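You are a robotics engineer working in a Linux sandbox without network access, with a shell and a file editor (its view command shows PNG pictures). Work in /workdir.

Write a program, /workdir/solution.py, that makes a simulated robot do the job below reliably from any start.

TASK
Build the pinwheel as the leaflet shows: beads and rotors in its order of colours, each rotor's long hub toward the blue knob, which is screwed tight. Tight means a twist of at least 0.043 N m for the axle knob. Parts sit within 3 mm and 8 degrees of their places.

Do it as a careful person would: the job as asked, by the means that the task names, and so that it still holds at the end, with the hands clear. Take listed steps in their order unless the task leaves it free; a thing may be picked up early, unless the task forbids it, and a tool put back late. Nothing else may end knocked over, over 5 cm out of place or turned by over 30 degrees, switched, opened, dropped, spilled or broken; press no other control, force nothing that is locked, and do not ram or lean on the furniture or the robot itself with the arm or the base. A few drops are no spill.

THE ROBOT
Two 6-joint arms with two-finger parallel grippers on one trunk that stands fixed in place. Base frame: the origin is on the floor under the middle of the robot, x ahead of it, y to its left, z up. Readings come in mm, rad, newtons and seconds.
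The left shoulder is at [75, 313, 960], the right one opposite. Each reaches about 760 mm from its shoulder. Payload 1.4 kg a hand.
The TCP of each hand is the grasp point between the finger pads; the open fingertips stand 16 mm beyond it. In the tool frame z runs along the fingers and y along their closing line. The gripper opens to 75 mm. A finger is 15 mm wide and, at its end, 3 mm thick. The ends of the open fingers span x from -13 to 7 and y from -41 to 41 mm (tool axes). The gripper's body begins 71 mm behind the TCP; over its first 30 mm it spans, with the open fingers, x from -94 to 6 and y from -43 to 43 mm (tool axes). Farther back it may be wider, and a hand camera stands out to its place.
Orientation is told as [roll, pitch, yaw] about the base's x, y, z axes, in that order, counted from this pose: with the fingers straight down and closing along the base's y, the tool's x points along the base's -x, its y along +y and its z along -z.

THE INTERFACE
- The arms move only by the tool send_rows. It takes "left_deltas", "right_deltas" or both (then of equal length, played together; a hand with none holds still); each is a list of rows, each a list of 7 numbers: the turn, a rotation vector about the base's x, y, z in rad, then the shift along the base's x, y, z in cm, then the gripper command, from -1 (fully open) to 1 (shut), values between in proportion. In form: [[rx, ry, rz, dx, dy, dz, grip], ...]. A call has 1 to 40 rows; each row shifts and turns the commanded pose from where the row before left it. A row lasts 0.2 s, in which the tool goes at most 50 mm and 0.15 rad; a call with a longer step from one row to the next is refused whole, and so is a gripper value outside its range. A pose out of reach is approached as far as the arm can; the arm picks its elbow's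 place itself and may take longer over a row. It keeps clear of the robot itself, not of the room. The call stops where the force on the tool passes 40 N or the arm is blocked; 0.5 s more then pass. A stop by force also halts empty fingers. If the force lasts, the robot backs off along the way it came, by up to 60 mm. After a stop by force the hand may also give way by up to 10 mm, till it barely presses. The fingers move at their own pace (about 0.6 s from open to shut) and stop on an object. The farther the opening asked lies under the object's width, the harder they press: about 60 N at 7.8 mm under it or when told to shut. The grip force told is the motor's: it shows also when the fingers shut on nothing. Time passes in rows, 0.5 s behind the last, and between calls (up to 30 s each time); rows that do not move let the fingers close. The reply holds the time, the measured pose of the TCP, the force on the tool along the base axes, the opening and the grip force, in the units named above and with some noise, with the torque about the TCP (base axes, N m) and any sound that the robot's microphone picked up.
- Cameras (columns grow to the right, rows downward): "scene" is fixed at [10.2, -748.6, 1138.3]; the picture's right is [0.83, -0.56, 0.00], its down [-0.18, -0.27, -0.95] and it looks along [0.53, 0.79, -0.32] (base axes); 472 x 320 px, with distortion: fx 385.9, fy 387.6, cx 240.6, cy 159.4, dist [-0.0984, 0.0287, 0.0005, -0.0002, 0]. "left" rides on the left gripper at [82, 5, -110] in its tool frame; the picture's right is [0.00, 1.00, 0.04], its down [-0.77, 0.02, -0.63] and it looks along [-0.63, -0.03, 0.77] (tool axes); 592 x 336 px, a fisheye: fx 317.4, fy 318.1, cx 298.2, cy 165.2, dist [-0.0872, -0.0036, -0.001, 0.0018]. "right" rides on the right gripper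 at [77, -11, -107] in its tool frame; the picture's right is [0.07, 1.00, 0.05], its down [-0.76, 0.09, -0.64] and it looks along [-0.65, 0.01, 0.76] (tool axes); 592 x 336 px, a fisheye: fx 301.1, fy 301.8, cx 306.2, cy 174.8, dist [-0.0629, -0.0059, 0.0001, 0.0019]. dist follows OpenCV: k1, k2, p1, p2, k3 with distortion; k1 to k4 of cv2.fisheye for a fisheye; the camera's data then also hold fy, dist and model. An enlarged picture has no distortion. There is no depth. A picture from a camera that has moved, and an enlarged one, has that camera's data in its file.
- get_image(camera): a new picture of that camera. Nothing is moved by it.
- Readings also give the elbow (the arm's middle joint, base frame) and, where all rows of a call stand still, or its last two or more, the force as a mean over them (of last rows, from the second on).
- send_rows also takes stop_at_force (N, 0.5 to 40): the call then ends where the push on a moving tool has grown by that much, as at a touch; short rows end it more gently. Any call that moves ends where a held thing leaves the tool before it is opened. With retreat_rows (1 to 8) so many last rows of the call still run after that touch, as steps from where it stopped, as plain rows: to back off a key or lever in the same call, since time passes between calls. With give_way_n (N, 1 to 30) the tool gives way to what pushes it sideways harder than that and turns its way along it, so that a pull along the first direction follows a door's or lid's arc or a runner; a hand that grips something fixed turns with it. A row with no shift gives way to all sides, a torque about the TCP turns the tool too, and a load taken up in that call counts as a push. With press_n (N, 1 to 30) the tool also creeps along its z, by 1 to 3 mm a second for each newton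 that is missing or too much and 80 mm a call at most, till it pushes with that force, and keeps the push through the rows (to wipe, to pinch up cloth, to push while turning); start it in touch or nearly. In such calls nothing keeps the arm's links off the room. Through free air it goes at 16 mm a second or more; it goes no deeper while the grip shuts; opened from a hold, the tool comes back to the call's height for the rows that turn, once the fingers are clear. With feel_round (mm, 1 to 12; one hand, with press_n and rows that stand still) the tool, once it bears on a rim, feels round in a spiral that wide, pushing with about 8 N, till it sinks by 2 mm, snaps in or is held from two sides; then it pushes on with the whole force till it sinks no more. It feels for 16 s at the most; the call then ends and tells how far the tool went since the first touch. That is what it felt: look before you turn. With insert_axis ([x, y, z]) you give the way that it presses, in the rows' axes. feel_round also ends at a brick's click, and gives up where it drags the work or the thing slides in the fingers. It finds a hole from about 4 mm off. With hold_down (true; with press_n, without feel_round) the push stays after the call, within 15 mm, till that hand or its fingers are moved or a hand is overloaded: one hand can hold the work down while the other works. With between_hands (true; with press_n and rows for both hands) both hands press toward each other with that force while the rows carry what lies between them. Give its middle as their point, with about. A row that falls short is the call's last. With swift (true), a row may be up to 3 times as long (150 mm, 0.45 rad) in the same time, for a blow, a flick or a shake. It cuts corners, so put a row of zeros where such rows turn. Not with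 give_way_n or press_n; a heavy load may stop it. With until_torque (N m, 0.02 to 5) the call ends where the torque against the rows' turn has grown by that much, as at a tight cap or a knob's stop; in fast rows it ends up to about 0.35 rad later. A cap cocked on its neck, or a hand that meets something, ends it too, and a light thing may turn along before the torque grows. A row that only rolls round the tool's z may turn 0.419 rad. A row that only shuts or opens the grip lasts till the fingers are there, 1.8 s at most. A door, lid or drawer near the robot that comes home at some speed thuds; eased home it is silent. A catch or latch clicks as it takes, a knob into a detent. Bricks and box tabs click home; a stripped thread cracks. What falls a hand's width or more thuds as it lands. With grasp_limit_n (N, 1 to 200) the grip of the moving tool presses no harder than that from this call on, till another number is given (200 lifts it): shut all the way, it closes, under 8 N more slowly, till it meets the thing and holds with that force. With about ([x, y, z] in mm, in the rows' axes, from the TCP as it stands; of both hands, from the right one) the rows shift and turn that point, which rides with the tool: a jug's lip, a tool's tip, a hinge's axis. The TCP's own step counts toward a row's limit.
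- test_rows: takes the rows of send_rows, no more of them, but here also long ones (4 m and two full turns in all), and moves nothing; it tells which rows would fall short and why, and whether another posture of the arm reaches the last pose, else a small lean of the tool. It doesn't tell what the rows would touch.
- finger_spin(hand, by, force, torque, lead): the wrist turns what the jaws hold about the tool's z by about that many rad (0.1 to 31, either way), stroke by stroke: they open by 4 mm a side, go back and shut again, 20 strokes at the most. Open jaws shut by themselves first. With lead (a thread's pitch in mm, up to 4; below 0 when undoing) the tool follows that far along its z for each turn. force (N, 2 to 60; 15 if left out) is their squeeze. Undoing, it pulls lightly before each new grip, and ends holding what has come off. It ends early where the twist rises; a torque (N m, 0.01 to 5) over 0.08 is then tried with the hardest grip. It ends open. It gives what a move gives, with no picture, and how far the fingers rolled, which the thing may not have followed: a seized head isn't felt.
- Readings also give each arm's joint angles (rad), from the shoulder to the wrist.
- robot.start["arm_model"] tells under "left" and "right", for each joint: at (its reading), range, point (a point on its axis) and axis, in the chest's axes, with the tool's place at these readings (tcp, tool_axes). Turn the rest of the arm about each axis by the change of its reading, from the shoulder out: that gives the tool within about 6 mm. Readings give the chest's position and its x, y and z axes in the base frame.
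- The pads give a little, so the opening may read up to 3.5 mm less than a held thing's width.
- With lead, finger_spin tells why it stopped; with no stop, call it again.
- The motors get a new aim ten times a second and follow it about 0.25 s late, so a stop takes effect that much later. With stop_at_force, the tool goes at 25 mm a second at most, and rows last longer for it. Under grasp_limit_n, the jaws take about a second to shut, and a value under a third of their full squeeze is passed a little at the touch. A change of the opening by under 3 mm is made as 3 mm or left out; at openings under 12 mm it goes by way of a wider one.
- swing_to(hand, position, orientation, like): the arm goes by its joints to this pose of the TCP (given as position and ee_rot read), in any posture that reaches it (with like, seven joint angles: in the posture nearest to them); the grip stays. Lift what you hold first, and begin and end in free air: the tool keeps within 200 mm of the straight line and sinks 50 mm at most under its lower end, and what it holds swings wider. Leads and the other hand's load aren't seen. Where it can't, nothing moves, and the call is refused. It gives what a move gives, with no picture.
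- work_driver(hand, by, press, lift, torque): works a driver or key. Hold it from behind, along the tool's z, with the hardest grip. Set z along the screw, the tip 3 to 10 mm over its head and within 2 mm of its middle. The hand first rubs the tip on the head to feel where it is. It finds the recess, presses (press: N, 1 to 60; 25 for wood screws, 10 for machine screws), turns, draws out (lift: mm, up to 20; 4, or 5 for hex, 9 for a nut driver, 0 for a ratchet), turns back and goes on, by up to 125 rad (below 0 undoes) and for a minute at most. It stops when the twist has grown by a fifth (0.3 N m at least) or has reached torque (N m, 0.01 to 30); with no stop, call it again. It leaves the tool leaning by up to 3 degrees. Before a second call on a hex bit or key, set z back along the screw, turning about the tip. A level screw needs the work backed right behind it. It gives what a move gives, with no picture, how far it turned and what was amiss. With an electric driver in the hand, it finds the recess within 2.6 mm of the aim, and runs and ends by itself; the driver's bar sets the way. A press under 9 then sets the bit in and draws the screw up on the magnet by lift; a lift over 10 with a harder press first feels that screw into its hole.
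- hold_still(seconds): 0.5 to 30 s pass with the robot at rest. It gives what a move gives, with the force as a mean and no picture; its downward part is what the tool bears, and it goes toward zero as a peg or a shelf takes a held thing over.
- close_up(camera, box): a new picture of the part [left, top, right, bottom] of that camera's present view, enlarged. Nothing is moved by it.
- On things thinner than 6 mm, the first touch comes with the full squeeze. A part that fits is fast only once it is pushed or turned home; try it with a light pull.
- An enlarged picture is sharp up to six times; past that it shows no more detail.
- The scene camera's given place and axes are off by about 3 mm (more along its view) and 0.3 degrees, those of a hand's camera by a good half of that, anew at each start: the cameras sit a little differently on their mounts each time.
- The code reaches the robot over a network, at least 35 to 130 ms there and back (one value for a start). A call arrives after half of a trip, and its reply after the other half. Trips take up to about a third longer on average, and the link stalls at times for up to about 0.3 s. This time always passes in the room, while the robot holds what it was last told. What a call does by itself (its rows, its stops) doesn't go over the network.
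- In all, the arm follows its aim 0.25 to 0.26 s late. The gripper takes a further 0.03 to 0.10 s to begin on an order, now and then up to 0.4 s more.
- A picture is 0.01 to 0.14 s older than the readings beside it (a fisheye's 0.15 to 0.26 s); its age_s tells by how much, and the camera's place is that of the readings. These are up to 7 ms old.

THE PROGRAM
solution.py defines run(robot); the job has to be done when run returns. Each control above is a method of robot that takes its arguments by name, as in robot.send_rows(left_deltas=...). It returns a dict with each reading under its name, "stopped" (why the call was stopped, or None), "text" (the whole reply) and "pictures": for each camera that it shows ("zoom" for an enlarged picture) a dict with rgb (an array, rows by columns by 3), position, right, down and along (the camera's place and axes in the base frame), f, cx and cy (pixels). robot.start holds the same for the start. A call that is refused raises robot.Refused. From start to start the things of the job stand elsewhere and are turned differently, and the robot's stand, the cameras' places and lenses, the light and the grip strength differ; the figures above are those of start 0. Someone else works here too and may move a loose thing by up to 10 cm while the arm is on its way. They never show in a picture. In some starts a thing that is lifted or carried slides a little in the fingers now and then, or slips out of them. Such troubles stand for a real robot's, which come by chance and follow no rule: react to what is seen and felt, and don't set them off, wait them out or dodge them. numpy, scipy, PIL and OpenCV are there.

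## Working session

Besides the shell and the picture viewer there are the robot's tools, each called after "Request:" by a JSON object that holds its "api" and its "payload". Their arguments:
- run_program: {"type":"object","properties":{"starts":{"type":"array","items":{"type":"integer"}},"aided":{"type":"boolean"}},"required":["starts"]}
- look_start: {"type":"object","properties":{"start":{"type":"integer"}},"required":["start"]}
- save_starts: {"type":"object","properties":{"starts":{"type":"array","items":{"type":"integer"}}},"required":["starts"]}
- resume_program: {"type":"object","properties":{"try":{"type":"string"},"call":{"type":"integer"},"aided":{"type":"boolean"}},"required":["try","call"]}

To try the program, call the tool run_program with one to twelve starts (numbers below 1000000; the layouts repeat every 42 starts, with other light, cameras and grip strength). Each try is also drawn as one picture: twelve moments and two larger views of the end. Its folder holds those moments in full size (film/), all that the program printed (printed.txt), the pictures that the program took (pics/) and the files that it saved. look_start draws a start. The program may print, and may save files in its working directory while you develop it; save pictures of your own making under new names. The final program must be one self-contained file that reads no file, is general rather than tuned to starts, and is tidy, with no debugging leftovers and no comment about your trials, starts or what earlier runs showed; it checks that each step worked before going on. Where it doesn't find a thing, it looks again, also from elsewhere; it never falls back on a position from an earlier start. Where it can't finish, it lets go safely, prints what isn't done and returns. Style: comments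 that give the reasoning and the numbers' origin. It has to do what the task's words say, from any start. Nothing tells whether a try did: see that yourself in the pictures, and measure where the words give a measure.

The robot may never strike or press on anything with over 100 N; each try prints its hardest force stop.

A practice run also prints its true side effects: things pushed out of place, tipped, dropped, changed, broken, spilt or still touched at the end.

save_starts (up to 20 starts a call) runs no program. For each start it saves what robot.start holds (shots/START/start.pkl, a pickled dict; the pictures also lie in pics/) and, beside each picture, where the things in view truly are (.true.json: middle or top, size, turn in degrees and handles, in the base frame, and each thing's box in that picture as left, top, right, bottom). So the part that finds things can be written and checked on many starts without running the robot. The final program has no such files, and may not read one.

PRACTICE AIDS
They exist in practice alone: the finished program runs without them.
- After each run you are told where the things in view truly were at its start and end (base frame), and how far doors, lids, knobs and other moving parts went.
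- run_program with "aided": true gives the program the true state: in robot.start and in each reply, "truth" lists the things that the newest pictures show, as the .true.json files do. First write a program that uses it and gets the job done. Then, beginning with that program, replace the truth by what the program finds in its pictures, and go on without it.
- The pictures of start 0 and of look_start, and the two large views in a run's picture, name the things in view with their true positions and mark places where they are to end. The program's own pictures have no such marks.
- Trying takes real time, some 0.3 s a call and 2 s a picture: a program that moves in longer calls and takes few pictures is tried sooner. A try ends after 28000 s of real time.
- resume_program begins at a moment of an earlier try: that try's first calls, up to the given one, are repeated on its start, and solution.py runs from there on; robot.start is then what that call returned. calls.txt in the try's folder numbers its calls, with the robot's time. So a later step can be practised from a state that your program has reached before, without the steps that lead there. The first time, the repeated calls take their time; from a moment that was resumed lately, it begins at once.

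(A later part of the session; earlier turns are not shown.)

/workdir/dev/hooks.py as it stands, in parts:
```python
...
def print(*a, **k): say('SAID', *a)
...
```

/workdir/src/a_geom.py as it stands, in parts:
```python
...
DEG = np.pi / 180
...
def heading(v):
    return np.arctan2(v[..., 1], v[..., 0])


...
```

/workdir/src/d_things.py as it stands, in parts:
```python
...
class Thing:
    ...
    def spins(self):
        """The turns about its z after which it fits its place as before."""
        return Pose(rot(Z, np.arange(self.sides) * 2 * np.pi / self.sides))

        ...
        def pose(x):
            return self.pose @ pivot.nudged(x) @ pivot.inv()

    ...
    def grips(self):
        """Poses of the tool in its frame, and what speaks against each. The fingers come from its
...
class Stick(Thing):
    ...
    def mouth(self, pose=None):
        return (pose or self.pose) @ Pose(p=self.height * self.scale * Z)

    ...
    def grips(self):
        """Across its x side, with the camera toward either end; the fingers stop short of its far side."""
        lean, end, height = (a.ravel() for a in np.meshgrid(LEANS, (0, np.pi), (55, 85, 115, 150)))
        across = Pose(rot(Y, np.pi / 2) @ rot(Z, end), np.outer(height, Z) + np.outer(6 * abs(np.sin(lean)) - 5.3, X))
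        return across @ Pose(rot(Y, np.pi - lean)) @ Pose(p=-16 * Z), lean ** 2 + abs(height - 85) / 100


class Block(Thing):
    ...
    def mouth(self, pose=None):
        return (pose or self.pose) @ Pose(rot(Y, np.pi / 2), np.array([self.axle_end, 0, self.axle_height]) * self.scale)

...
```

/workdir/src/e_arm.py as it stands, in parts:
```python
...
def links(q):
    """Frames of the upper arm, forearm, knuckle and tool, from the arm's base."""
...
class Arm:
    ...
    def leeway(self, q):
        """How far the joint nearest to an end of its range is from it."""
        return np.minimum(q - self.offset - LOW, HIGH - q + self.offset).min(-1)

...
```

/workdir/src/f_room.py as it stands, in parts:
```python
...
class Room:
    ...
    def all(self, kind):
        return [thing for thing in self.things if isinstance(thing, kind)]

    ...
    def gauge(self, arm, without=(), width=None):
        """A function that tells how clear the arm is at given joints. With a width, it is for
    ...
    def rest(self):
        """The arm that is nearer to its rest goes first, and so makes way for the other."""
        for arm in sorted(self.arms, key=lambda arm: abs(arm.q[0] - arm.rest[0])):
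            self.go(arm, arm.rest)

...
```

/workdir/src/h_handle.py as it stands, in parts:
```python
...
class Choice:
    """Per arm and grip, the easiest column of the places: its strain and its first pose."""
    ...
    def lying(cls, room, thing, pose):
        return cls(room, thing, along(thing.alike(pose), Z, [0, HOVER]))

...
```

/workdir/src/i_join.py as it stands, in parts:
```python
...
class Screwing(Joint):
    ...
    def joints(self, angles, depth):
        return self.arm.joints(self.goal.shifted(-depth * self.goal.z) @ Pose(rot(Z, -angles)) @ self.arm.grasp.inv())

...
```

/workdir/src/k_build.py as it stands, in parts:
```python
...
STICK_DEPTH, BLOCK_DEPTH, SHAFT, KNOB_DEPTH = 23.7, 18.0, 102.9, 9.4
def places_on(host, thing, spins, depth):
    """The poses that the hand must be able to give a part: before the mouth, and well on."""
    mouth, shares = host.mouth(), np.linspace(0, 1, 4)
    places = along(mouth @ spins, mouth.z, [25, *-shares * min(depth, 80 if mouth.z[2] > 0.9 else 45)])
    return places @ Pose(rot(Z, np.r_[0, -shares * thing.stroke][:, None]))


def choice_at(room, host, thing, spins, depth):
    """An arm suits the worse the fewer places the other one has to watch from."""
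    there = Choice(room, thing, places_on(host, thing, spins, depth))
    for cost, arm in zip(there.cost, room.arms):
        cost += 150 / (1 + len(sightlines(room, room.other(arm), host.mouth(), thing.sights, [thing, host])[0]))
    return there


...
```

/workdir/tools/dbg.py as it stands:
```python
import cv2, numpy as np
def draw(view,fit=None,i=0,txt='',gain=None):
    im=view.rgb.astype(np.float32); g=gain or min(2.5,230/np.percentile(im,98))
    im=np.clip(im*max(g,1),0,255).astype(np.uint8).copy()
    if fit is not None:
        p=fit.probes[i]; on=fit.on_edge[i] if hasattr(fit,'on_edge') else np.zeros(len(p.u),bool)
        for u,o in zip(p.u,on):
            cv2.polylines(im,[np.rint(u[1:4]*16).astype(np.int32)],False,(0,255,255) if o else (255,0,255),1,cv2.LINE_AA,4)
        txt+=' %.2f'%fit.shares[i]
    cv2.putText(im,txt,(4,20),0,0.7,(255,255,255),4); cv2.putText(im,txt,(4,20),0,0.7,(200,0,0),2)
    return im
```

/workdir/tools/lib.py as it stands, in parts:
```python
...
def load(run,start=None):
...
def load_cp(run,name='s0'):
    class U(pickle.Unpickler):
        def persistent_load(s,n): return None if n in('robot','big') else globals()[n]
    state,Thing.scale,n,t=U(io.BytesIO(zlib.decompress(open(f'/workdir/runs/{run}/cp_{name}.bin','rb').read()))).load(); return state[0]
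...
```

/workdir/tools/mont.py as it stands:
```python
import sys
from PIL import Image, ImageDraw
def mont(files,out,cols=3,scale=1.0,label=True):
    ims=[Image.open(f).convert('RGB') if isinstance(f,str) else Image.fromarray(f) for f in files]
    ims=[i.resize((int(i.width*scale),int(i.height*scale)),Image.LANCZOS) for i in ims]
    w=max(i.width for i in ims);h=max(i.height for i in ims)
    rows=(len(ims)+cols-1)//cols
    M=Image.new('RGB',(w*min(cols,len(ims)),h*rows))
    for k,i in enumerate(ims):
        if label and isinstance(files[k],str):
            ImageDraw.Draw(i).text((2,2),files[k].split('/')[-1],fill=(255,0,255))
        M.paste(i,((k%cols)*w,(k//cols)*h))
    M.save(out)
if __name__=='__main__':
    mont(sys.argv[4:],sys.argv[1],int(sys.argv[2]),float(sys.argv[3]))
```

```bash
cd /workdir && cat src/i_join.py src/k_build.py
```

```text
# ---------------------------------------------------------------- joining two parts
# The arm alone gets a part to within 2 to 5 mm of its place. So the other hand's camera looks
# at the part and its host from two sides, and the part's grasp is corrected by what it sees.

def sightlines(room, eye, face, sights, without):
    """Joints, ways and distances from which the camera sees a face. sights are the least and the
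    greatest sine of its angle over the face."""
    n = 6000
    ways = turned(face.R, direction(RANDOM.uniform(-np.pi, np.pi, n), np.arcsin(RANDOM.uniform(*sights, n))))
    far = 150 + 320 * RANDOM.uniform(size=n) ** 2
    q, i = room.viewpoints(eye, face(np.vstack([corners((-6, -6, 0.5), (6, 6, 10)), -4 * Z])), ways, far, without)
    return q, ways[i], far[i]


def from_two_sides(room, eye, face, sights, focus, without, shoot, read):
    """Takes the camera round a face, until read makes sense of what shoot got at two places well
    apart. The newest pictures come first."""
    q, ways, far = sightlines(room, eye, face, sights, without)
    clear = room.gauge(eye)(q) > 25
    q, ways, far = q[clear], ways[clear], far[clear]
    # Best are near views that take in all of the focus, with the table as a plain background,
    # but not from so high that its top glares.
    seen = eye.lens.inside(eye.lens.project(focus, eye.tool(q) @ eye.mount)).mean(1)
    cost = far / 200 - 2 * seen - np.minimum(ways[:, 2], 0.3) + 3 * np.maximum(ways[:, 2] - 0.7, 0)
    visits = []
    for _ in range(min(5, len(q))):
        partners = [way for way, _ in visits] or ways
        order = np.argsort(cost + 1 / (norm(np.cross(ways[:, None], partners)).max(1) + 0.01) + 0.3 * norm(q - eye.q))
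        went = room.go_to_first(eye, q[order])
        way = ways[order[went or 0]]
        cost += 2 * (angle_between(ways, way) < 0.25)
        if went is not None:
            views = shoot()
            for other_way, other_views in visits:
                result = norm(np.cross(way, other_way)) > 0.4 and read(views + other_views)
                if result:
                    return result
            visits.append((way, views))


class Joint:
    """A held thing on its way onto or into a host. Depths count from the host's mouth."""

    def __init__(self, room, arm, host, spin):
        self.room, self.arm, self.eye = room, arm, room.other(arm)
        self.thing, self.host, self.spin = arm.held, host, spin
        self.sway = np.multiply(host.standing_spread, [2, 1, 0.3, 1, 1, 1])     # the host's spread when it is touched
        self.squint = np.zeros(3)   # how far the watching camera is off, where it stands now

    goal = property(lambda self: self.host.mouth() @ self.spin)
    depth = property(lambda self: -self.goal.inv()(self.thing.pose.p)[2])

    def tool(self, depth):
        return self.goal.shifted(-np.multiply.outer(depth, self.goal.z)) @ self.arm.grasp.inv()

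    def pictures(self):
        """Close-ups of the mouth and of the whole host."""
        frames = self.goal(drum(18, -35, 35)), self.host.focus()
        return [self.room.picture(self.eye, frame, [self.thing, self.host]) for frame in frames]

    def read(self, views, host_spread, wobble):
        """The fits of host and thing, or None if either is in doubt."""
        host = self.host.fit([view.amended(self.thing) for view in views], host_spread, wobble)
        close = [view.amended(self.host, -shift) for view, shift in zip(views, host.shifts)][::2]
        thing = self.thing.fit(close, self.thing.held_spread, wobble / 3)
        if len(close) > 1 and min(thing.shares) < 0.8:  # it may have slid or swivelled between the pads
            slid = self.thing.fit(close, (5, 2, 5, 0.02, 0.12, 0.02), wobble / 3, self.arm.grasp.inv() @ Pose(p=8 * Z))
            thing = slid if slid.score > 1.1 * thing.score else thing
        if host.share > 0.55 and min(thing.shares) > 0.55:
            return host, thing

    def study(self, host_spread):
        face = self.goal.shifted(-max(self.depth + 5, 0) * self.goal.z)
        fits = from_two_sides(self.room, self.eye, face, self.thing.sights, self.host.focus(), [self.thing, self.host],
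                              self.pictures, lambda views: self.read(views, host_spread, 0.6))
        self.squint = fits[0].shifts[0] if fits else np.zeros(3)
        return fits

    def measure(self):
        """A large correction moves the wrist, with errors of its own, and so calls for another look."""
        for _ in range(3):
            fits = self.study(self.host.standing_spread)
            if not fits:
                raise Trouble(f"the {self.thing} isn't seen at the {self.host}")
            step = self.thing.pose.step_to(fits[1].pose)
            self.host.pose, self.thing.pose = fits[0].pose, fits[1].pose
            self.arm.grasp = self.arm.pose.inv() @ self.thing.pose
            if norm(step[:3]) < 7 and norm(step[3:]) < 4 * DEG:
                return
            self.stand_off()

    def glance(self):
        """Where the thing is against the mouth, which it may be pushing aside. One view mostly does."""
        views = [view.amended(None, -self.squint) for view in self.pictures()]
        fits = self.read(views, self.sway, 0) or self.study(self.sway)
        if fits:
            return (self.host.mouth(fits[0].pose) @ self.spin).inv()(fits[1].pose.p)

    def mouth_now(self):
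        views = [view.amended(self.thing, -self.squint) for view in self.pictures()]
        return self.host.mouth(self.host.fit(views, self.sway).pose)

    def is_on(self, depth):
        """A part that rides on the rim is off the middle, and only seems a little deep. One that is
        well on may be hidden, but then the arm's readings tell its place well enough."""
        at = self.glance() if depth < 5 else self.mouth_now().inv()(self.thing.pose.p)
        return at is not None and norm(at[:2]) < 5 and -at[2] > max(depth, 0.3 + 0.5 * norm(at[:2]))

    def stand_off(self):
        self.arm.slide(self.tool(-9), free=False)
        self.arm.settle(self.tool(-9), self.arm.grasp.p, 2.5)

    def run_up(self, bite):
        """Each move ends about 0.7 mm off at random. Steps that all go the same way share the same
        friction, so their misses can be averaged. On the level axle, a touch tips the pinwheel up
        and folds the wrist down; a part that comes a little high is helped on by that."""
        arm, point, axis = self.arm, self.arm.grasp.p, self.goal.z
        marks = self.goal.p - np.outer([-15, -10, -7, -4.5, -2, bite], axis) + 0.8 * (Z - axis[2] * axis)
        arm.settle(self.tool(-7), point, 5)
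        arm.nudge(point, marks[0])
        arm.nudge(point, marks[1])
        for here, there, share in zip(marks[1:], marks[2:], (0.5, 0.4, 0.3, 0.25)):
            step = there - here + share * (here - self.thing.pose.p)
            arm.creep(point, np.linspace(0, step, int(norm(step) / 1.5) + 2)[1:])

    def stir(self, point, radii):
        """Takes a point of the tool round the axis, in circles that pass through these radii."""
        turns = np.arange(1, 8 * len(radii) + 9) / 8
        circles = direction(2 * np.pi * turns) * np.interp(turns, range(len(radii) + 2), [0, *radii, 0])[:, None]
        self.arm.creep(point, turned(self.goal.R, circles))

    def coax(self, depth):
        """Whether the thing is that deep, if need be after stirring it off a rim or shoulder. The
        host goes along for the first 3 mm or so."""
        if self.is_on(depth):
            return True
        self.stir(self.arm.grasp.p, (2.7, 4.1, 5.5))
        return self.is_on(depth)

    def enter(self, least, go_on):
        """Just in, which does no harm if it misses; then go_on takes it so deep that there is no doubt."""
        for _ in range(8):
            self.measure()
            self.run_up(3.5)
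            if self.coax(least) and go_on():
                return
            self.stand_off()
        raise Trouble(f"the {self.thing} doesn't go onto the {self.host}")

    def inspect(self, depth, within):
        """Makes sure that the thing, now free of the fingers, sits that deep."""
        room, thing = self.room, self.thing
        thing.pose = self.goal.shifted(-depth * self.goal.z)
        top = thing.pose @ Pose(p=thing.height * thing.scale * Z)

        def read(views):
            fit = thing.fit(views, (2.5, 2.5, within, *thing.held_spread[3:]), 0.6)
            return min(fit.shares) > 0.55 and fit

        for eye in self.arm, self.eye:
            room.make_way(eye)
            fit = from_two_sides(room, eye, top, (0.25, 0.85), thing.focus(), [thing, self.host],
                                 lambda: [room.picture(eye, thing.focus(), [thing], 20)], read)
            if fit:
                thing.pose = fit.pose
                return self.depth > depth - within
        raise Lost(f"the {thing} isn't seen on the {self.host}")

    def complete(self, depth):
        """Tells whether the thing got that deep."""
        try:
            self.room.go(self.arm, self.arm.joints(self.tool(-25)))
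            self.stand_off()
            self.put_on(depth)
        except Trouble:
            at = self.goal.inv()(self.thing.pose.p)
            if norm(at[:2]) > 10 or at[2] > 0:  # otherwise it is on its host, and safest left there
                raise
        return self.leave(depth)


class Threading(Joint):
    """A loose part. It is slid on as far as the hand can go; its weight or the next part does the rest."""

    def reach(self, depth):
        """How much of that depth the arm can follow, with room to open the fingers."""
        depths = np.linspace(self.depth, depth, 40)
        q = self.arm.joints(self.tool(depths))
        clearance = self.room.gauge(self.arm, [self.thing], self.thing.width + 2 * MARGIN)
        return depths[np.cumprod((clearance(q) > 0) & (self.arm.leeway(q) > 0.03))[1:].sum()]

    def put_on(self, depth):
        def go_on():
            self.arm.slide(self.tool(15), 0.1, False)
            return self.coax(11.5)

        self.enter(1.2, go_on)
        self.room.make_way(self.arm)
        self.arm.slide(self.tool(self.reach(depth - 1)), 0.2, False)

    def leave(self, depth):
        left_at = depth if self.goal.z[2] > 0.9 else self.depth
        let_go(self.arm, self.thing, (20 + self.depth) * self.goal.z)
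        on = self.inspect(left_at, 5)
        self.thing.pose = self.goal.shifted(-depth * self.goal.z)
        return on


class Seating(Joint):
    """A close-fitting square part. From 8 mm on it stands by itself, and mostly drops home when let go."""

    def push(self, depth, most):
        """Pushes a newton harder whenever the thing hardly moves, until it stands still at that
        depth. A square part wedges when the hand is a hair to one side; wiggling frees it."""
        arm, force, stalls = self.arm, 2, 0
        while stalls < 3 and force <= most:
            was = self.depth
            if arm.lean(self.tool(min(was + 1, depth)), arm.grasp.p, -force * self.goal.z):
                break
            if self.depth < min(was + 1.5, depth - 2) and force > 3:
                self.stir(8 * Z, (2.5, 2.5))
            if self.depth < was + 1.5:
                force, stalls = force + 1, stalls + (self.depth > depth - 2)
        arm.lean(self.tool(min(self.depth, depth)), arm.grasp.p, 0 * Z)

    def put_on(self, depth):
        def go_on():
            self.room.make_way(self.arm)
            self.push(depth, 8)
            return self.depth > 8

        self.enter(0.6, go_on)

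    def leave(self, depth):
        arm, thing = self.arm, self.thing
        for most in 8, 12, 16, None:
            let_go(arm, thing, -35 * arm.pose.z)
            home = self.inspect(depth, 2.5)
            if home or not most:
                return home
            self.room.make_way(arm)
            seize(self.room, arm, thing, arm.grasp.inv(), -35 * (thing.pose @ arm.grasp.inv()).z)
            self.push(depth, most)


class Screwing(Joint):
    """The knob on the axle's thread. Angles count clockwise from the spin that it came in."""
    PITCH = 1.0
    # The twist asked for is 0.043 N m. With this grip the pads slip at about 0.2 N m, which is
    # half of what would tip the pinwheel over.
    TWIST, SQUEEZE = 0.07, 10
    FRICTION = 0.08     # the most that the twist reads while the knob turns freely
    tight = False

    twist = property(lambda self: self.arm.moment @ self.goal.z)
    angle = property(lambda self: -heading((self.goal.inv() @ self.thing.pose).x))

    def joints(self, angles, depth):
        return self.arm.joints(self.goal.shifted(-depth * self.goal.z) @ Pose(rot(Z, -angles)) @ self.arm.grasp.inv())

    def arc(self):
        """How far the hand can turn to either side."""
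        clearance = self.room.gauge(self.arm, [self.thing], self.thing.width + 2 * MARGIN + 3)
        ends = []
        for angles in np.outer([-1, 1], np.arange(0, 120, 5) * DEG):
            q = np.array([self.joints(angles, depth) for depth in (-5, 3)])
            ends.append(angles[np.cumprod(((self.arm.leeway(q) > 0.06) & (clearance(q) > 0)).all(0)[1:]).sum()])
        return ends

    def turn(self, start, end, depth, pace, free=False, **options):
        return self.arm.follow(self.joints(np.linspace(start, end, 12), depth), pace, free, **options)

    def engage(self):
        """Sets the knob on with a turn, and tries it with a light pull, which has to draw the axle
        along. Gives the angle that it is left at."""
        for _ in range(8):
            self.measure()
            self.run_up(3)
            end = min(self.arc()[1], 60 * DEG)
            self.turn(0, end, 3, 0.4)
            self.turn(end, end, -5, 0.4)
            if self.goal.inv()(self.mouth_now().p)[2] > 3:
                self.turn(end, end, 3, 0.4)
                return end
            self.turn(end, end, -12, 0.4)
            self.turn(end, 0, -12, 0.6)
            self.stand_off()
        raise Trouble("the knob doesn't catch the thread")

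    def put_on(self, seat):
        """Stroke by stroke. Where the twist rises, a little more shows whether the knob is tight:
        the pads then slip, and the twist stays."""
        arm, knob, more = self.arm, self.thing, 12 * DEG
        angle, depth = self.engage(), 3.0
        self.room.make_way(arm)
        start, end = self.arc()
        for _ in range(int(12 * 2 * np.pi / max(end - start - more, more))):
            arm.grip(knob.width + 2 * MARGIN + 3)
            arm.grasp = Pose(arm.grasp.R, (-3, 0, 5) - 7 * arm.grasp.z)     # in the middle of the pads
            self.turn(angle, start, depth, 1.0, True)
            arm.grip(0, grasp_limit_n=self.SQUEEZE)
            stopped = self.turn(start, end - more, depth, 0.9, until_torque=self.TWIST)
            angle = np.clip(self.angle, start, end)
            if stopped or self.twist > self.TWIST:
                self.turn(angle, angle + more, depth, 0.3)
                angle, self.tight = angle + more, self.twist > 0.043 + self.FRICTION
            depth = min(depth + self.PITCH * (angle - start) / (2 * np.pi), seat)
            if self.tight:
                break

    def leave(self, seat):
        let_go(self.arm, self.thing, 25 * self.goal.z)
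        return self.inspect(seat, 2.5) and self.tight


# ---------------------------------------------------------------- the job

# How deep each part goes, at scale 1, as measured on the built pinwheel.
STICK_DEPTH, BLOCK_DEPTH, SHAFT, KNOB_DEPTH = 23.7, 18.0, 102.9, 9.4


def places_on(host, thing, spins, depth):
    """The poses that the hand must be able to give a part: before the mouth, and well on."""
    mouth, shares = host.mouth(), np.linspace(0, 1, 4)
    places = along(mouth @ spins, mouth.z, [25, *-shares * min(depth, 80 if mouth.z[2] > 0.9 else 45)])
    return places @ Pose(rot(Z, np.r_[0, -shares * thing.stroke][:, None]))


def choice_at(room, host, thing, spins, depth):
    """An arm suits the worse the fewer places the other one has to watch from."""
    there = Choice(room, thing, places_on(host, thing, spins, depth))
    for cost, arm in zip(there.cost, room.arms):
        cost += 150 / (1 + len(sightlines(room, room.other(arm), host.mouth(), thing.sights, [thing, host])[0]))
    return there


def axle_spin(room, block, stick):
    """The block fits the square stick in four ways. This is the one that suits the arms best."""
    lying, costs = block.pose, []
    for k in range(4):
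        trips = [(Choice.lying(room, block, lying), choice_at(room, stick, block, stick.spins()[[k]], BLOCK_DEPTH))]
        block.pose = stick.mouth().shifted(-BLOCK_DEPTH * Z) @ stick.spins()[k]
        trips += [(Choice.lying(room, part, part.pose), choice_at(room, block, part, part.spins(), part.height + 15))
                  for part in room.all((Spacer, Rotor, Knob))]
        block.pose = lying
        costs.append(sum(min(a.to(b), a.cost.min() + b.cost.min() + DETOUR, 100) for a, b in trips))
    return stick.spins()[[np.argmin(costs)]]


def set_down(room, arm):
    """Puts what the arm holds on a free spot, as it lies there by itself."""
    thing = arm.held
    spots = [thing.alike(pose) for pose in free_spots(room, thing)]
    spots = Pose(np.concatenate([s.R for s in spots]), np.concatenate([s.p for s in spots]))
    cost = strain(room, arm, thing, arm.grasp.inv()[None], along(spots, Z, [0, HOVER]))
    if not np.isfinite(cost.min()):
        raise NoWay(f"no place to put the {thing} down")
    put(room, arm, spots[cost.argmin()])


def join(room, thing, host, depth):
    spins = axle_spin(room, thing, host) if isinstance(thing, Block) else thing.spins()
    arm = fetch(room, thing, choice_at(room, host, thing, spins, depth))
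    spin = spins[strain(room, arm, thing, arm.grasp.inv()[None], places_on(host, thing, spins, depth)).argmin()]
    kind = Screwing if isinstance(thing, Knob) else Threading if isinstance(thing, Turned) else Seating
    if not kind(room, arm, host, spin).complete(depth):
        raise Trouble(f"the {thing} isn't home")


def mount(room, thing, host, depth):
    """Fetches a part and joins it to its host, starting afresh when something goes amiss."""
    for _ in range(6):
        try:
            return join(room, thing, host, depth * Thing.scale)
        except Trouble as trouble:
            holder = room.holder()
            if not holder and not isinstance(trouble, (Lost, NoWay)):
                raise
            print(f"{trouble}; starting that step afresh")
            if holder:
                set_down(room, holder)
                follow_foot(room)
            else:
                find_again(room, thing)
    raise Trouble(f"the {thing} couldn't be fitted")


def steps(room):
    """Each part in the leaflet's order, with its host and its depth."""
    bead_colours, rotor_colours = read_leaflet(room)
    foot, stick, block, knob = (room.all(kind)[0] for kind in (Foot, Stick, Block, Knob))
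    beads = sorted(room.all(Bead), key=lambda bead: bead_colours.index(bead.colour))
    rotors = sorted(room.all(Rotor), key=lambda rotor: rotor_colours.index(rotor.colour))
    first, last = room.all(Spacer)
    yield stick, foot, STICK_DEPTH
    for i, bead in enumerate(beads):
        yield bead, stick, Stick.height - STICK_DEPTH - i * Bead.height
    yield block, stick, BLOCK_DEPTH
    depth = SHAFT
    for thing in first, *rotors, last:
        yield thing, block, depth
        depth -= thing.height
    yield knob, block, KNOB_DEPTH


def build(room):
    try:
        calibrate(room)
    except Trouble as trouble:  # someone may have moved the foot meanwhile
        print(f"{trouble}; calibrating afresh")
        calibrate(room)
    survey(room)
    for thing, host, depth in steps(room):
        mount(room, thing, host, depth)
        room.built.append(thing)


def run(robot):
    room = Room(robot)
    try:
        build(room)
        print("The pinwheel is built and its knob is tight.")
    except (Trouble, robot.Refused) as trouble:
        fitted = ", ".join(str(thing) for thing in room.built[1:]) or "nothing"
        print(f"The pinwheel isn't finished: {trouble}. Fitted so far: {fitted}; all other parts are still to be fitted.")
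    try:
        if room.holder():
            set_down(room, room.holder())
        room.rest()
    except (Trouble, robot.Refused) as trouble:
        print(f"The hands couldn't be taken clear: {trouble}.")
```

```bash
cd /workdir && cat dev/hooks.py dev/full.py tools/lib.py tools/pick.sh; cat /tmp/wr.py
```

```text
# ================= dev hooks (not in the final program)
import pickle, time, traceback
np.set_printoptions(precision=1, suppress=True, linewidth=220)
T0 = time.time(); COUNT = [0]; NOW = [0.0]; VERB = [False]; SAVED = []; TRUTH = {}; DRAW = [True]
def say(*a):
    s = ' '.join(['[%3d %4.0f]' % (COUNT[0], NOW[0])] + [str(x) for x in a]); open('log.txt', 'a').write(s + '\n')
    if a[0] in ('DONE', 'SAID'): _print(s, flush=True)
_print = print
def print(*a, **k): say('SAID', *a)
def print_exc():
    t = traceback.format_exc(); say(t); say('SAID', t.strip().split('\n')[-1])
class Spy:
    def __init__(s, r): s.r = r; s.start = r.start; s.Refused = r.Refused; s.note(r.start)
    def note(s, r):
        NOW[0] = r.get('time_s', NOW[0]); s.last = r
        if 'truth' in r: TRUTH['now'] = r['truth']; TRUTH.setdefault('start', r['truth'])
    def __getattr__(s, n):
        def f(**k):
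            r = getattr(s.r, n)(**k); COUNT[0] += 1; s.note(r)
            if r.get('stopped'): say('STOPPED', r['stopped'][:75])
            for l in r['text'].split('\n'):
                if l and n == 'send_rows' and not l.startswith(('time_s', 'left_', 'right_', 'chest', 'left joints', 'right joints', 'stopped in', 'stops so far')): say('TEXT', l[:150])
            return r
        return f
def overlay(view, fit=None, i=0, txt=''):
    im = view.rgb.astype(np.float32); im = np.clip(im * np.clip(230 / np.percentile(im, 98), 1, 2.5), 0, 255).astype(np.uint8).copy()
    for fit in (fit if isinstance(fit, list) else [fit] if fit else []):
        p = fit.probes[i]; on = fit.on_edge[i] if hasattr(fit, 'on_edge') else np.zeros(len(p.u), bool)
        for u, o in zip(p.u, on):
            cv2.polylines(im, [np.rint(u[1:4] * 16).astype(np.int32)], False, (0, 255, 255) if o else (255, 0, 255), 1, cv2.LINE_AA, 4)
        txt += ' %.2f' % fit.shares[i]
    cv2.putText(im, txt, (4, 22), 0, 0.75, (255, 255, 255), 5); cv2.putText(im, txt, (4, 22), 0, 0.75, (200, 0, 0), 2)
    return im
def show(name, im): cv2.imwrite(name + '.jpg', im[..., ::-1], [cv2.IMWRITE_JPEG_QUALITY, 90])
_picture = Arm.picture
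def picture(self, *a, **k):
    v = _picture(self, *a, **k); v.n = COUNT[0]; v.truth = TRUTH.get('now'); v.width = self.width; v.fits = {}; w = copy.copy(v); w.rgb = w.image = None; SAVED.append(w); return v
Arm.picture = picture
_fit = Thing.fit
def fit_(self, views, *a, **k):
    f = _fit(self, views, *a, **k)
    if VERB[0]: say('    fit', self, [v.n for v in views], f.x[:3], f.x[3:6] / DEG, (np.array(f.shares) * 100).round().astype(int))
    if DRAW[0]:
        for i, v in enumerate(views):
            show('f%04d_%s' % (v.n, type(self).__name__), overlay(v, f, i, '%d %s' % (v.n, self)))
            v.__dict__.setdefault('fits', {})[str(self)] = (f.pose.R, f.pose.p, f.share)
    return f
Thing.fit = fit_
def dump(room, extra=None):
    out = []
    for v in SAVED:
        out.append(dict(n=v.n, side=v.arm.side, R=v.pose.R, p=v.pose.p, screens=v.screens, truth=v.truth, read=v.read, slack=v.slack,
                        width=v.width, fits=getattr(v, 'fits', {}), tag=getattr(v, 'tag', '')))
    pickle.dump(dict(views=out, scale=Thing.scale, table=room.table, things=[(str(t), t.pose.R, t.pose.p) for t in room.things],
                     arms={a.side: (a.base.R, a.base.p, a.mount.R, a.mount.p, a.offset) for a in room.arms}, extra=extra, wrench=WRENCH), open('log.pkl', 'wb'))
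def pp(pose): return '%s z%s' % (pose.p, (pose.z * 100).round())
def dd(a, b): d = a.step_to(b); return '%s %s' % (d[:3], d[3:] / DEG)

import io, base64, zlib
class _P(pickle.Pickler):
    def persistent_id(s, o):
        if isinstance(o, type) and globals().get(o.__name__) is o and o.__module__ == Pose.__module__: return o.__name__
        if isinstance(o, Spy): return 'robot'
        if isinstance(o, np.ndarray) and o.size > 100000: return 'big'
def checkpoint(name, state):
    b = io.BytesIO(); _P(b).dump((state, Thing.scale, COUNT[0], TRUTH)); open('cp_%s.bin' % name, 'wb').write(zlib.compress(b.getvalue())); say('CHECKPOINT', name)
def restore(robot, blob):
    class U(pickle.Unpickler):
        def persistent_load(s, n): return robot if n == 'robot' else None if n == 'big' else globals()[n]
    state, Thing.scale, COUNT[0], t = U(io.BytesIO(zlib.decompress(blob))).load(); TRUTH.update(t); return state
BLOB = None
WRENCH = []
_send = Arm.send
def send(self, aims, **o):
    r = _send(self, aims, **o); l = self.robot.last
    WRENCH.append((COUNT[0], self.side, bool(r), self.aim.copy(), self.read.copy(), np.r_[l[self.side + '_wrist_force'], l[self.side + '_moment']])); return r
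Arm.send = send
def torques(read, w):
    P = links(read + 1e-4 * np.eye(7, 6, -1))[3]; J = P[0].step_to(P[1:]) / 1e-4 * [1e-3, 1e-3, 1e-3, 1, 1, 1]; return J @ w
def tr(*names): return [(t['name'][-5:], t['centre'], t['yaw'], t['tilt']) for t in TRUTH.get('now', []) if any(n in t['name'] for n in names) and t['centre'][2] > 0]
_pick = pick
def pick(*a):
    r = _pick(*a); arm = r[0]; g = arm.grasp.inv(); say('picked', arm.held, arm.side, g.p, g.z, 'w', arm.width, round(arm.held.width, 1), 'cost %.1f' % a[2].to(a[3])); return r
_gl = Joint.glance
def gl(s): r = _gl(s); say('  glance', r, 'believed', s.goal.inv()(s.thing.pose.p)); return r
Joint.glance = gl
_mn = Joint.mouth_now
def mn(s): r = _mn(s); say('  deep', (r @ s.spin).inv()(s.thing.pose.p), 'believed', s.goal.inv()(s.thing.pose.p)); return r
Joint.mouth_now = mn
_me = Joint.measure
def me(s):
    h, g = s.host.mouth(), s.arm.grasp; _me(s); say('  measured host', dd(h, s.host.mouth()), 'grasp', dd(g, s.arm.grasp))
Joint.measure = me
_in = Joint.inspect
def ins(s, depth, within): r = _in(s, depth, within); say('  inspected', s.thing, r, s.goal.inv()(s.thing.pose.p), 'want %.1f' % depth); return r
Joint.inspect = ins
_cr = Arm.creep
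def cr(s, *a):
    if len(a[1]) > 30: say('     stir')
    return _cr(s, *a)
Arm.creep = cr
_le = Arm.lean; PUSH = []
def le(s, tool, point, force):
    r = _le(s, tool, point, force); PUSH.append('%d:%.1f' % (round(norm(force)), s.pose(point)[2] % 100))
    if not norm(force): say('  push', ' '.join(PUSH)); PUSH.clear()
    return r
Arm.lean = le
_tu = Screwing.turn
def tu(s, a, b, d, *k, **o):
    r = _tu(s, a, b, d, *k, **o)
    if o and (r or s.twist > 0.05) or k[0] == 0.3: say('  stroke %d %d d %.1f M %d w %.1f' % (a / DEG, s.angle / DEG, d, 1000 * s.arm.moment @ s.goal.z, s.arm.width))
    return r
Screwing.turn = tu
_fp = find_part
def find_part(room, arm, thing, flat):
    n = COUNT[0]; r = _fp(room, arm, thing, flat)
    if not r or COUNT[0] - n > 5: say('find', thing, r, COUNT[0] - n, thing.pose.p)
    return r
FIRST, LAST = 0, 11
_survey, _mount, _steps, _run, _build = survey, mount, steps, run, build; ST = []
def survey(room): DRAW[0] = True; say('calibrated %.4f' % Thing.scale); _survey(room)
def steps(room):
    ST[:] = _steps(room); say([s[0].colour for s in ST]); return ST[:LAST]
def mount(room, *a): checkpoint('s%d' % (len(room.built) - 1), (room, list(ST))); _mount(room, *a)
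_fa = find_again
def find_again(room, thing): was = thing.pose; _fa(room, thing); say('found again', thing, pp(thing.pose), 'was', pp(was))
def build(room):
    ROOM.append(room)
    try:
        if not BLOB: return _build(room)
        old, ST[:] = restore(room.left.robot, BLOB); room.__dict__.update(old.__dict__); DRAW[0] = True
        for thing, host, depth in ST[len(room.built) - 1:LAST]: mount(room, thing, host, depth); room.built.append(thing)
    except Exception: say(traceback.format_exc()); raise
ROOM = []
def run(robot):
    robot = Spy(robot); DRAW[0] = False
    if BLOB: Room.__init__ = lambda s, r: setattr(s, 'left', type('A', (), dict(robot=r)))
    try: _run(robot)
    except Exception: print_exc()
    say('real %d s, cpu %d s' % (time.time() - T0, time.process_time())); dump(ROOM[0])
import sys,glob,pickle,time,os,json
sys.path.insert(0,'/workdir/tools')
for _f in sorted(glob.glob('/workdir/src/*.py')): exec(compile(open(_f).read(),_f,'exec'))
from mont import mont
from dbg import draw
np.set_printoptions(precision=2,suppress=True,linewidth=200)
class Fake:
    def __init__(s,n): s.start=pickle.load(open(f'/workdir/shots/{n}/start.pkl','rb'))
from PIL import Image
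def load(run,start=None):
    d=f'/workdir/runs/{run}'; L=pickle.load(open(d+'/log.pkl','rb')); V=[]
    R=Fake(0); R.start=L['start'] if 'start' in L else Fake(int(run.split('start')[1])).start
    room=Room(R); Thing.scale=L['scale']; room.table=L['table']
    for a in room.arms:
        x=L['arms'][a.side]; a.base=Pose(*x[:2]); a.mount=Pose(*x[2:4]); a.offset=x[4]
    F=sorted([f for f in glob.glob(d+'/pics/*.png') if '/000_' not in f],key=lambda f:int(os.path.basename(f).split('_')[0]))
    if len(F)!=len(L['views']): print('pictures',len(F),'views',len(L['views']))
    for e,f in zip(L['views'],F[-len(L['views']):]):
        f=[f]
        j=json.load(open(f[0][:-3]+'json')); j['rgb']=np.array(Image.open(f[0]).convert('RGB')); v=View(j)
        v.__dict__.update(e); v.pose=Pose(e['R'],e['p']); v.arm=getattr(room,e['side']); V.append(v)
    return room,V,L
TRUTH={}
exec(open('/workdir/dev/aid.py').read().split('def gather')[0])
def scene(run):
    """room (foot only), views, true things"""
    room,V,L=load(run); foot=Foot(Pose(*L['things'][0][1:])); room.things=[foot]
    seen={}
    for v in V:
        for t in v.truth or []: seen[(t['name'],tuple(np.round(np.array(t['centre'])/10)))]=t
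    T=[]
    for t in seen.values():
        if not any(t['name']==o['name'] and norm(np.subtract(t['centre'],o['centre']))<8 for o in T): T.append(t)
    return room,V,truth_things(room,foot,T)
RUNS=['039_start0', '039_start2', '039_start7', '040_start3', '040_start6', '040_start9', '040_start10', '040_start16', '040_start17', '040_start19']
def rgb_of(c):
    g=c[...,0]-(c[...,1]-c[...,2])/3; im=np.exp(np.stack([g+c[...,1],g,g-c[...,2]],-1))-12
    return np.ascontiguousarray(np.clip(im,0,255).astype(np.uint8)[::-1,::-1])
import io,zlib
def load_cp(run,name='s0'):
    class U(pickle.Unpickler):
        def persistent_load(s,n): return None if n in('robot','big') else globals()[n]
    state,Thing.scale,n,t=U(io.BytesIO(zlib.decompress(open(f'/workdir/runs/{run}/cp_{name}.bin','rb').read()))).load(); return state[0]
def view_of(run,room,call,side):
    """the picture taken by that call (play unknown)"""
    d=f'/workdir/runs/{run}'; calls=[l for l in open(d+'/calls.txt') if l.split()[0].rstrip(':').isdigit()]
    pics=[int(l.split()[0].rstrip(':')) for l in calls if 'close_up' in l or 'get_image' in l]
    F=sorted([f for f in glob.glob(d+'/pics/*.png') if '/000_' not in f],key=lambda f:int(os.path.basename(f).split('_')[0]))
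    f=F[pics.index(call)]; j=json.load(open(f[:-3]+'json')); j['rgb']=np.array(Image.open(f).convert('RGB')); v=View(j)
    a=getattr(room,side)
    v.arm,v.slack,v.n=a,np.zeros(6),call; v.read=joints_for(a.stand.inv()@v.told@a.told_mount.inv()); a.place(v); return v
exec('def overlay'+open('/workdir/dev/hooks.py').read().split('def overlay')[1].split('def show')[0])
pick(){ ls $1/f*_$2.jpg | awk -F/ -v a=$3 -v b=$4 '{n=substr($2,2,4)+0; if(n>=a&&n<=b) print}' | head -${5:-99}; }
lg(){ awk -v a=$2 -v b=$3 '{n=substr($0,2,4)+0; if(n>=a&&n<=b) print}' $1/log.txt | cut -c1-${4:-140}; }
exec(open('/workdir/tools/lib.py').read())
L=pickle.load(open(f'/workdir/runs/{sys.argv[1]}/log.pkl','rb')); a,b=int(sys.argv[2]),int(sys.argv[3])
np.set_printoptions(precision=1)
P0=None
for n,side,st,aim,read,w in L['wrench']:
    if a<=n<=b:
        P=links(read)[3]; P0=P0 or P; d=P0.step_to(P)
        if n==a: print(read/DEG)
        print(n,int(st),'aim-read',(aim-read)/DEG,'move',d[:3],d[3:]/DEG,'F',w[:3],'M',w[3:])
```

```bash
cd /workdir/runs && source ../tools/pick.sh && lg 048_start52 500 570 200; cd .. ; cat > /tmp/wq.py <<'E'
exec(open('/workdir/tools/lib.py').read())
L=pickle.load(open(f'/workdir/runs/{sys.argv[1]}/log.pkl','rb')); a,b=int(sys.argv[2]),int(sys.argv[3])
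np.set_printoptions(precision=0)
for n,side,st,aim,read,w in L['wrench']:
    if a<=n<=b: print(n,side[0],int(st),'aim',aim/DEG,'read',read/DEG,links(read)[3].p,'F',w[:3])
E
python /tmp/wq.py 048_start52 540 560; grep -E '^ *55[3-6]' runs/048_start52/calls.txt | cut -c1-3000
```

```text
[501 1045]   glance [-3.3 -4.8 -2. ] believed [-4.8  0.6 -1.2]
[514 1063]   measured host [ 2.1  1.  -0.2] [-0.2  0.7 -1.4] grasp [0.2 0.8 0.5] [ 0.1 -1.6 -0.4]
[523 1074]   glance [-0.9  3.5 -2.7] believed [-1.1  0.1 -2.7]
[536 1098]   push 2:38.2 2:36.2 2:35.4 3:33.6 3:32.7 4:32.4 5:29.3 5:28.3 6:28.3 7:27.3 0:27.8
[542 1109]   inspected brown block True [  2.1  -0.2 -18.8] want 18.5
[542 1109] CHECKPOINT s5
[553 1132] picked yellow spacer left [ 5.6  0.  18. ] [-0.4 -0.  -0.9] w 13.9 15.8 cost 5.5
[554 1141] TEXT heard: thud
[555 1145] STOPPED stopped in row 16 (left hand): the arm was blocked (forearm on the robot's 
[555 1145] TEXT left hand out of reach, approached as far as the arm can: row 15 (row 15: the arm would meet the robot's body; short by 16.0 mm and 0.035 rad)
[555 1145] TEXT the left forearm leant on something, up to 116 N
[555 1145] TEXT hardest press of base, trunk or arm so far: 113 N
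[555 1145] SAID the left arm was stopped: stopped in row 16 (left hand): the arm was blocked (forearm on the robot's body); the commanded pose is now the measured one; starting that step afresh
[556 1154] TEXT the left forearm leant on something, up to 36 N
[556 1154] TEXT hardest press of base, trunk or arm so far: 113 N
[557 1157] TEXT hardest press of base, trunk or arm so far: 113 N
[558 1160] TEXT hardest press of base, trunk or arm so far: 113 N
[559 1161] TEXT hardest press of base, trunk or arm so far: 113 N
[560 1163] TEXT hardest press of base, trunk or arm so far: 113 N
[561 1166] TEXT hardest press of base, trunk or arm so far: 113 N
[564 1174] TEXT hardest press of base, trunk or arm so far: 113 N
[565 1174] SAID the yellow spacer isn't where it was; starting that step afresh
[566 1180] TEXT hardest press of base, trunk or arm so far: 113 N
[568 1182] TEXT hardest press of base, trunk or arm so far: 113 N
[570 1188] TEXT hardest press of base, trunk or arm so far: 113 N
541 r 0 aim [ 41.  25.  79.  47. -47. 113.] read [ 41.  25.  80.  46. -46. 111.] [442. 261.  96.] F [-1. -2. -0.]
543 r 0 aim [-17.  -0.  86.  74.   0.  -2.] read [-17.   0.  85.  74.  -1.  -1.] [291. -93. 142.] F [ 2. -0.  1.]
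544 l 0 aim [-16.  33. 114.  52. -19. -37.] read [-17.  33. 113.  52. -18. -37.] [ 213. -145. -108.] F [-0.  1.  2.]
546 l 0 aim [-16.  33. 114.  52. -19. -37.] read [-17.  33. 114.  52. -19. -37.] [ 213. -146. -108.] F [-0.  1.  2.]
547 l 0 aim [-17.  35. 115.  48. -18. -36.] read [-17.  35. 115.  48. -18. -37.] [ 209. -144. -126.] F [-0.  0.  2.]
548 l 0 aim [-16.  34. 115.  48. -19. -37.] read [-17.  34. 116.  48. -18. -37.] [ 210. -142. -126.] F [ 3. -1. -1.]
549 l 0 aim [-17.  40. 115.  43. -18. -36.] read [-17.  39. 115.  44. -18. -37.] [ 212. -144. -150.] F [-2.  1.  3.]
550 l 0 aim [-16.  39. 116.  44. -19. -37.] read [-16.  39. 116.  44. -18. -37.] [ 209. -142. -150.] F [ 2. -1. -2.]
551 l 0 aim [-16.  39. 115.  44. -19. -37.] read [-16.  39. 116.  44. -18. -37.] [ 211. -143. -150.] F [-2.  0.  1.]
552 l 0 aim [-16.  39. 115.  44. -19. -37.] read [-16.  39. 115.  44. -18. -37.] [ 211. -142. -150.] F [-1.  0. -0.]
553 l 0 aim [-17.  32. 113.  54. -18. -36.] read [-17.  32. 114.  53. -18. -37.] [ 211. -143. -105.] F [ 0. -0. -2.]
555 l 1 aim [-70.  99.  18. -85.  49. -54.] read [-70.  99.  18. -85.  49. -54.] [ 323. -583.  112.] F [2. 1. 4.]
557 l 0 aim [ 16.  24. 126.  40. -26. -64.] read [ 16.  25. 126.  39. -26. -63.] [ 268.  -36. -104.] F [ 2.  0. -3.]
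558 l 0 aim [ 15.  33. 127.  29. -25. -63.] read [ 16.  33. 127.  29. -26. -63.] [ 270.  -38. -147.] F [-2.  1.  9.]
559 l 0 aim [ 15.  33. 127.  29. -25. -63.] read [ 16.  33. 127.  29. -27. -63.] [ 270.  -39. -147.] F [2. 3. 6.]
560 l 0 aim [ 16.  24. 125.  40. -27. -64.] read [ 16.  25. 126.  38. -27. -63.] [ 272.  -39. -104.] F [ 0.  0. -3.]
553 1131.8 s send_rows
554 1141.0 s send_rows
555 1145.3 s send_rows
556 1154.5 s send_rows
```

```bash
cd /workdir && cat > /tmp/a.py <<'E'
exec(open('/workdir/tools/lib.py').read())
room=load_cp('048_start52','s5')
np.set_printoptions(precision=0)
for t in room.things: print(t,t.pose.p, heading(t.pose.x)/DEG)
b=room.all(Block)[0]; print('mouth',b.mouth().p,b.mouth().z*100)
print(room.left.stand.p, room.right.stand.p)
sp=room.all(Spacer)[0]
for a in room.arms: a.read=a.rest.copy()
there=choice_at(room,b,sp,sp.spins(),SHAFT*Thing.scale); here=Choice.lying(room,sp,sp.pose)
np.set_printoptions(precision=1)
print(there.cost); print(here.cost)
E
python /tmp/a.py; ls runs/048_start52; grep -n "" runs/048_start52/printed.txt | cut -c1-220 | head -30
```

```text
brown foot [455. -58. 783.] 32.31711966979901
white leaflet [614.  54. 751.] 10.751195490015126
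wooden sticktray [357. 234. 749.] 19.152373365788446
wooden stick [454. -58. 757.] 124.97125833688756
green bead [454. -58. 782.] -53.66656717561878
white bead [454. -59. 812.] -54.484771448758494
orange bead [453. -59. 842.] -53.06826655137736
brown block [454. -59. 927.] -146.5995431645273
yellow spacer [258. 166. 755.] -0.0018611592336609864
yellow spacer [231. 242. 756.] -0.00046910959008762573
wooden tray [ 468. -313.  749.] 12.130261392935987
green rotor [ 357. -303.  756.] 19.993296027036404
white rotor [ 399. -412.  755.] 40.00068762433742
orange rotor [ 499. -244.  756.] 25.0000644309062
blue knob [ 650. -271.  752.] 0.0007537773369195128
mouth [ 354. -125.  941.] [-83. -55.  -4.]
[ 60. 300. 919.] [  60. -300.  919.]
[[4.3 4.8 inf inf inf inf inf inf 4.6 4.2 4.1 4.2 4.2]
 [2.5 2.5 3.1 inf inf inf inf inf inf inf inf inf inf]]
[[ 3.1  0.9  0.8  0.7  0.7  0.7  3.7  2.2  5.3  5.2  8.8  7.9  7.2]
 [12.7 12.8 11.   9.7  9.3  3.9  2.7  6.5  9.2 11.7 10.3  8.8  8. ]]
calls.txt
cp_s0.bin
cp_s1.bin
cp_s2.bin
cp_s3.bin
cp_s4.bin
cp_s5.bin
f0063_Leaflet.jpg
f0063_StickTray.jpg
f0065_Leaflet.jpg
f0065_StickTray.jpg
f0067_Leaflet.jpg
f0067_StickTray.jpg
f0069_Leaflet.jpg
f0069_StickTray.jpg
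f0071_Leaflet.jpg
f0071_StickTray.jpg
f0073_Leaflet.jpg
f0073_StickTray.jpg
f0075_Leaflet.jpg
f0075_StickTray.jpg
f0077_Stick.jpg
f0079_Stick.jpg
f0081_Bead.jpg
f0083_Bead.jpg
f0085_Bead.jpg
f0087_Bead.jpg
f0089_Bead.jpg
f0091_Bead.jpg
f0093_Block.jpg
f0095_Block.jpg
f0097_Spacer.jpg
f0099_Spacer.jpg
f0101_Spacer.jpg
f0103_Spacer.jpg
f0106_Tray.jpg
f0108_Tray.jpg
f0110_Tray.jpg
f0112_Tray.jpg
f0114_Tray.jpg
f0116_Tray.jpg
f0118_Tray.jpg
f0120_Rotor.jpg
f0122_Rotor.jpg
f0124_Rotor.jpg
f0126_Rotor.jpg
f0128_Rotor.jpg
f0130_Rotor.jpg
f0132_Knob.jpg
f0134_Knob.jpg
f0137_Leaflet.jpg
f0140_Stick.jpg
f0150_Foot.jpg
f0150_Stick.jpg
f0151_Foot.jpg
f0153_Foot.jpg
f0153_Stick.jpg
f0154_Foot.jpg
f0162_Foot.jpg
f0162_Stick.jpg
f0163_Foot.jpg
f0180_Foot.jpg
f0180_Stick.jpg
f0181_Foot.jpg
f0183_Foot.jpg
f0183_Stick.jpg
f0184_Foot.jpg
f0191_Foot.jpg
f0191_Stick.jpg
f0192_Foot.jpg
f0211_Foot.jpg
f0211_Stick.jpg
f0212_Foot.jpg
f0214_Foot.jpg
f0214_Stick.jpg
f0215_Foot.jpg
f0223_Foot.jpg
f0223_Stick.jpg
f0224_Foot.jpg
f0226_Foot.jpg
f0226_Stick.jpg
f0227_Foot.jpg
f0230_Foot.jpg
f0230_Stick.jpg
f0231_Foot.jpg
f0233_Foot.jpg
f0233_Stick.jpg
f0234_Foot.jpg
f0237_Foot.jpg
f0237_Stick.jpg
f0238_Foot.jpg
f0240_Foot.jpg
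f0240_Stick.jpg
f0241_Foot.jpg
f0249_Foot.jpg
f0249_Stick.jpg
f0250_Foot.jpg
f0252_Foot.jpg
f0252_Stick.jpg
f0253_Foot.jpg
f0256_Foot.jpg
f0256_Stick.jpg
f0257_Foot.jpg
f0259_Foot.jpg
f0259_Stick.jpg
f0260_Foot.jpg
f0268_Foot.jpg
f0268_Stick.jpg
f0269_Foot.jpg
f0271_Foot.jpg
f0271_Stick.jpg
f0272_Foot.jpg
f0275_Foot.jpg
f0275_Stick.jpg
f0276_Foot.jpg
f0278_Foot.jpg
f0278_Stick.jpg
f0279_Foot.jpg
f0287_Foot.jpg
f0287_Stick.jpg
f0288_Foot.jpg
f0305_Foot.jpg
f0305_Stick.jpg
f0306_Foot.jpg
f0308_Foot.jpg
f0308_Stick.jpg
f0309_Foot.jpg
f0317_Foot.jpg
f0317_Stick.jpg
f0318_Foot.jpg
f0320_Foot.jpg
f0320_Stick.jpg
f0321_Foot.jpg
f0324_Foot.jpg
f0324_Stick.jpg
f0325_Foot.jpg
f0327_Foot.jpg
f0327_Stick.jpg
f0328_Foot.jpg
f0335_Foot.jpg
f0335_Stick.jpg
f0336_Foot.jpg
f0356_Stick.jpg
f0358_Stick.jpg
f0360_Bead.jpg
f0372_Bead.jpg
f0372_Stick.jpg
f0373_Stick.jpg
f0375_Bead.jpg
f0375_Stick.jpg
f0376_Stick.jpg
f0384_Bead.jpg
f0384_Stick.jpg
f0385_Stick.jpg
f0387_Stick.jpg
f0388_Stick.jpg
f0394_Bead.jpg
f0396_Bead.jpg
f0398_Bead.jpg
f0409_Bead.jpg
f0409_Stick.jpg
f0410_Stick.jpg
f0412_Bead.jpg
f0412_Stick.jpg
f0413_Stick.jpg
f0420_Bead.jpg
f0420_Stick.jpg
f0421_Stick.jpg
f0423_Stick.jpg
f0424_Stick.jpg
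f0430_Bead.jpg
f0432_Bead.jpg
f0434_Bead.jpg
f0443_Bead.jpg
f0443_Stick.jpg
f0444_Stick.jpg
f0447_Bead.jpg
f0447_Stick.jpg
f0448_Stick.jpg
f0456_Bead.jpg
f0456_Stick.jpg
f0457_Stick.jpg
f0459_Stick.jpg
f0460_Stick.jpg
f0466_Bead.jpg
f0468_Bead.jpg
f0471_Block.jpg
f0480_Block.jpg
f0480_Stick.jpg
f0481_Stick.jpg
f0483_Block.jpg
f0483_Stick.jpg
f0484_Stick.jpg
f0486_Block.jpg
f0486_Stick.jpg
f0487_Stick.jpg
f0489_Block.jpg
f0489_Stick.jpg
f0490_Stick.jpg
f0497_Block.jpg
f0497_Stick.jpg
f0498_Stick.jpg
f0500_Block.jpg
f0500_Stick.jpg
f0501_Stick.jpg
f0507_Block.jpg
f0507_Stick.jpg
f0508_Stick.jpg
f0510_Block.jpg
f0510_Stick.jpg
f0511_Stick.jpg
f0513_Block.jpg
f0513_Stick.jpg
f0514_Stick.jpg
f0522_Block.jpg
f0522_Stick.jpg
f0523_Stick.jpg
f0540_Block.jpg
f0542_Block.jpg
f0545_Spacer.jpg
f0563_Foot.jpg
f0565_Spacer.jpg
f0575_Spacer.jpg
f0577_Spacer.jpg
f0579_Spacer.jpg
f0589_Spacer.jpg
f0591_Spacer.jpg
f0593_Spacer.jpg
f0603_Spacer.jpg
f0605_Spacer.jpg
f0607_Spacer.jpg
f0617_Spacer.jpg
f0619_Spacer.jpg
f0621_Spacer.jpg
f0629_Spacer.jpg
f0631_Spacer.jpg
film
film.png
log.pkl
log.txt
pics
printed.txt
solution.py
1:[555 1145] SAID the left arm was stopped: stopped in row 16 (left hand): the arm was blocked (forearm on the robot's body); the commanded pose is now the measured one; starting that step afresh
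2:[565 1174] SAID the yellow spacer isn't where it was; starting that step afresh
3:[579 1207] SAID the yellow spacer isn't where it was; starting that step afresh
4:[593 1241] SAID the yellow spacer isn't where it was; starting that step afresh
5:[607 1276] SAID the yellow spacer isn't where it was; starting that step afresh
6:[621 1308] SAID the yellow spacer isn't where it was; starting that step afresh
7:[631 1333] SAID The pinwheel isn't finished: the yellow spacer couldn't be fitted. Fitted so far: wooden stick, green bead, white bead, orange bead, brown block; all other parts are still to be fitted.
```

```bash
cd /workdir && cat >> /tmp/a.py <<'E'
arm=room.left
places=places_on(b,sp,sp.spins(),SHAFT*Thing.scale)
for g in range(3):
    q=arm.joints(places@there.grips[g]); lw=arm.leeway(q).min(0); cl=room.gauge(arm,[sp],sp.width+11)(q).min(0)
    ok=np.flatnonzero(lw>0); print(g,ok,lw[ok]*100,cl[ok]); print(q[0,ok]/DEG)
E
python /tmp/a.py | tail -32
```

```text
brown foot [455. -58. 783.] 32.31711966979901
white leaflet [614.  54. 751.] 10.751195490015126
wooden sticktray [357. 234. 749.] 19.152373365788446
wooden stick [454. -58. 757.] 124.97125833688756
green bead [454. -58. 782.] -53.66656717561878
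white bead [454. -59. 812.] -54.484771448758494
orange bead [453. -59. 842.] -53.06826655137736
brown block [454. -59. 927.] -146.5995431645273
yellow spacer [258. 166. 755.] -0.0018611592336609864
yellow spacer [231. 242. 756.] -0.00046910959008762573
wooden tray [ 468. -313.  749.] 12.130261392935987
green rotor [ 357. -303.  756.] 19.993296027036404
white rotor [ 399. -412.  755.] 40.00068762433742
orange rotor [ 499. -244.  756.] 25.0000644309062
blue knob [ 650. -271.  752.] 0.0007537773369195128
mouth [ 354. -125.  941.] [-83. -55.  -4.]
[ 60. 300. 919.] [  60. -300.  919.]
[[4.3 4.8 inf inf inf inf inf inf 4.6 4.2 4.1 4.2 4.2]
 [2.5 2.5 3.1 inf inf inf inf inf inf inf inf inf inf]]
[[ 3.1  0.9  0.8  0.7  0.7  0.7  3.7  2.2  5.3  5.2  8.8  7.9  7.2]
 [12.7 12.8 11.   9.7  9.3  3.9  2.7  6.5  9.2 11.7 10.3  8.8  8. ]]
0 [26 27] [16.  15.8] [8.  9.4]
[[ -77.9   35.2  115.   -32.8   78.7 -105.8]
 [ -78.    43.8  118.3  -72.7   79.4  -86.9]]
1 [27] [7.2] [9.4]
[[-78.8  47.4 112.9 -76.1  86.3 -81.7]]
2 [] [] []
[]
```

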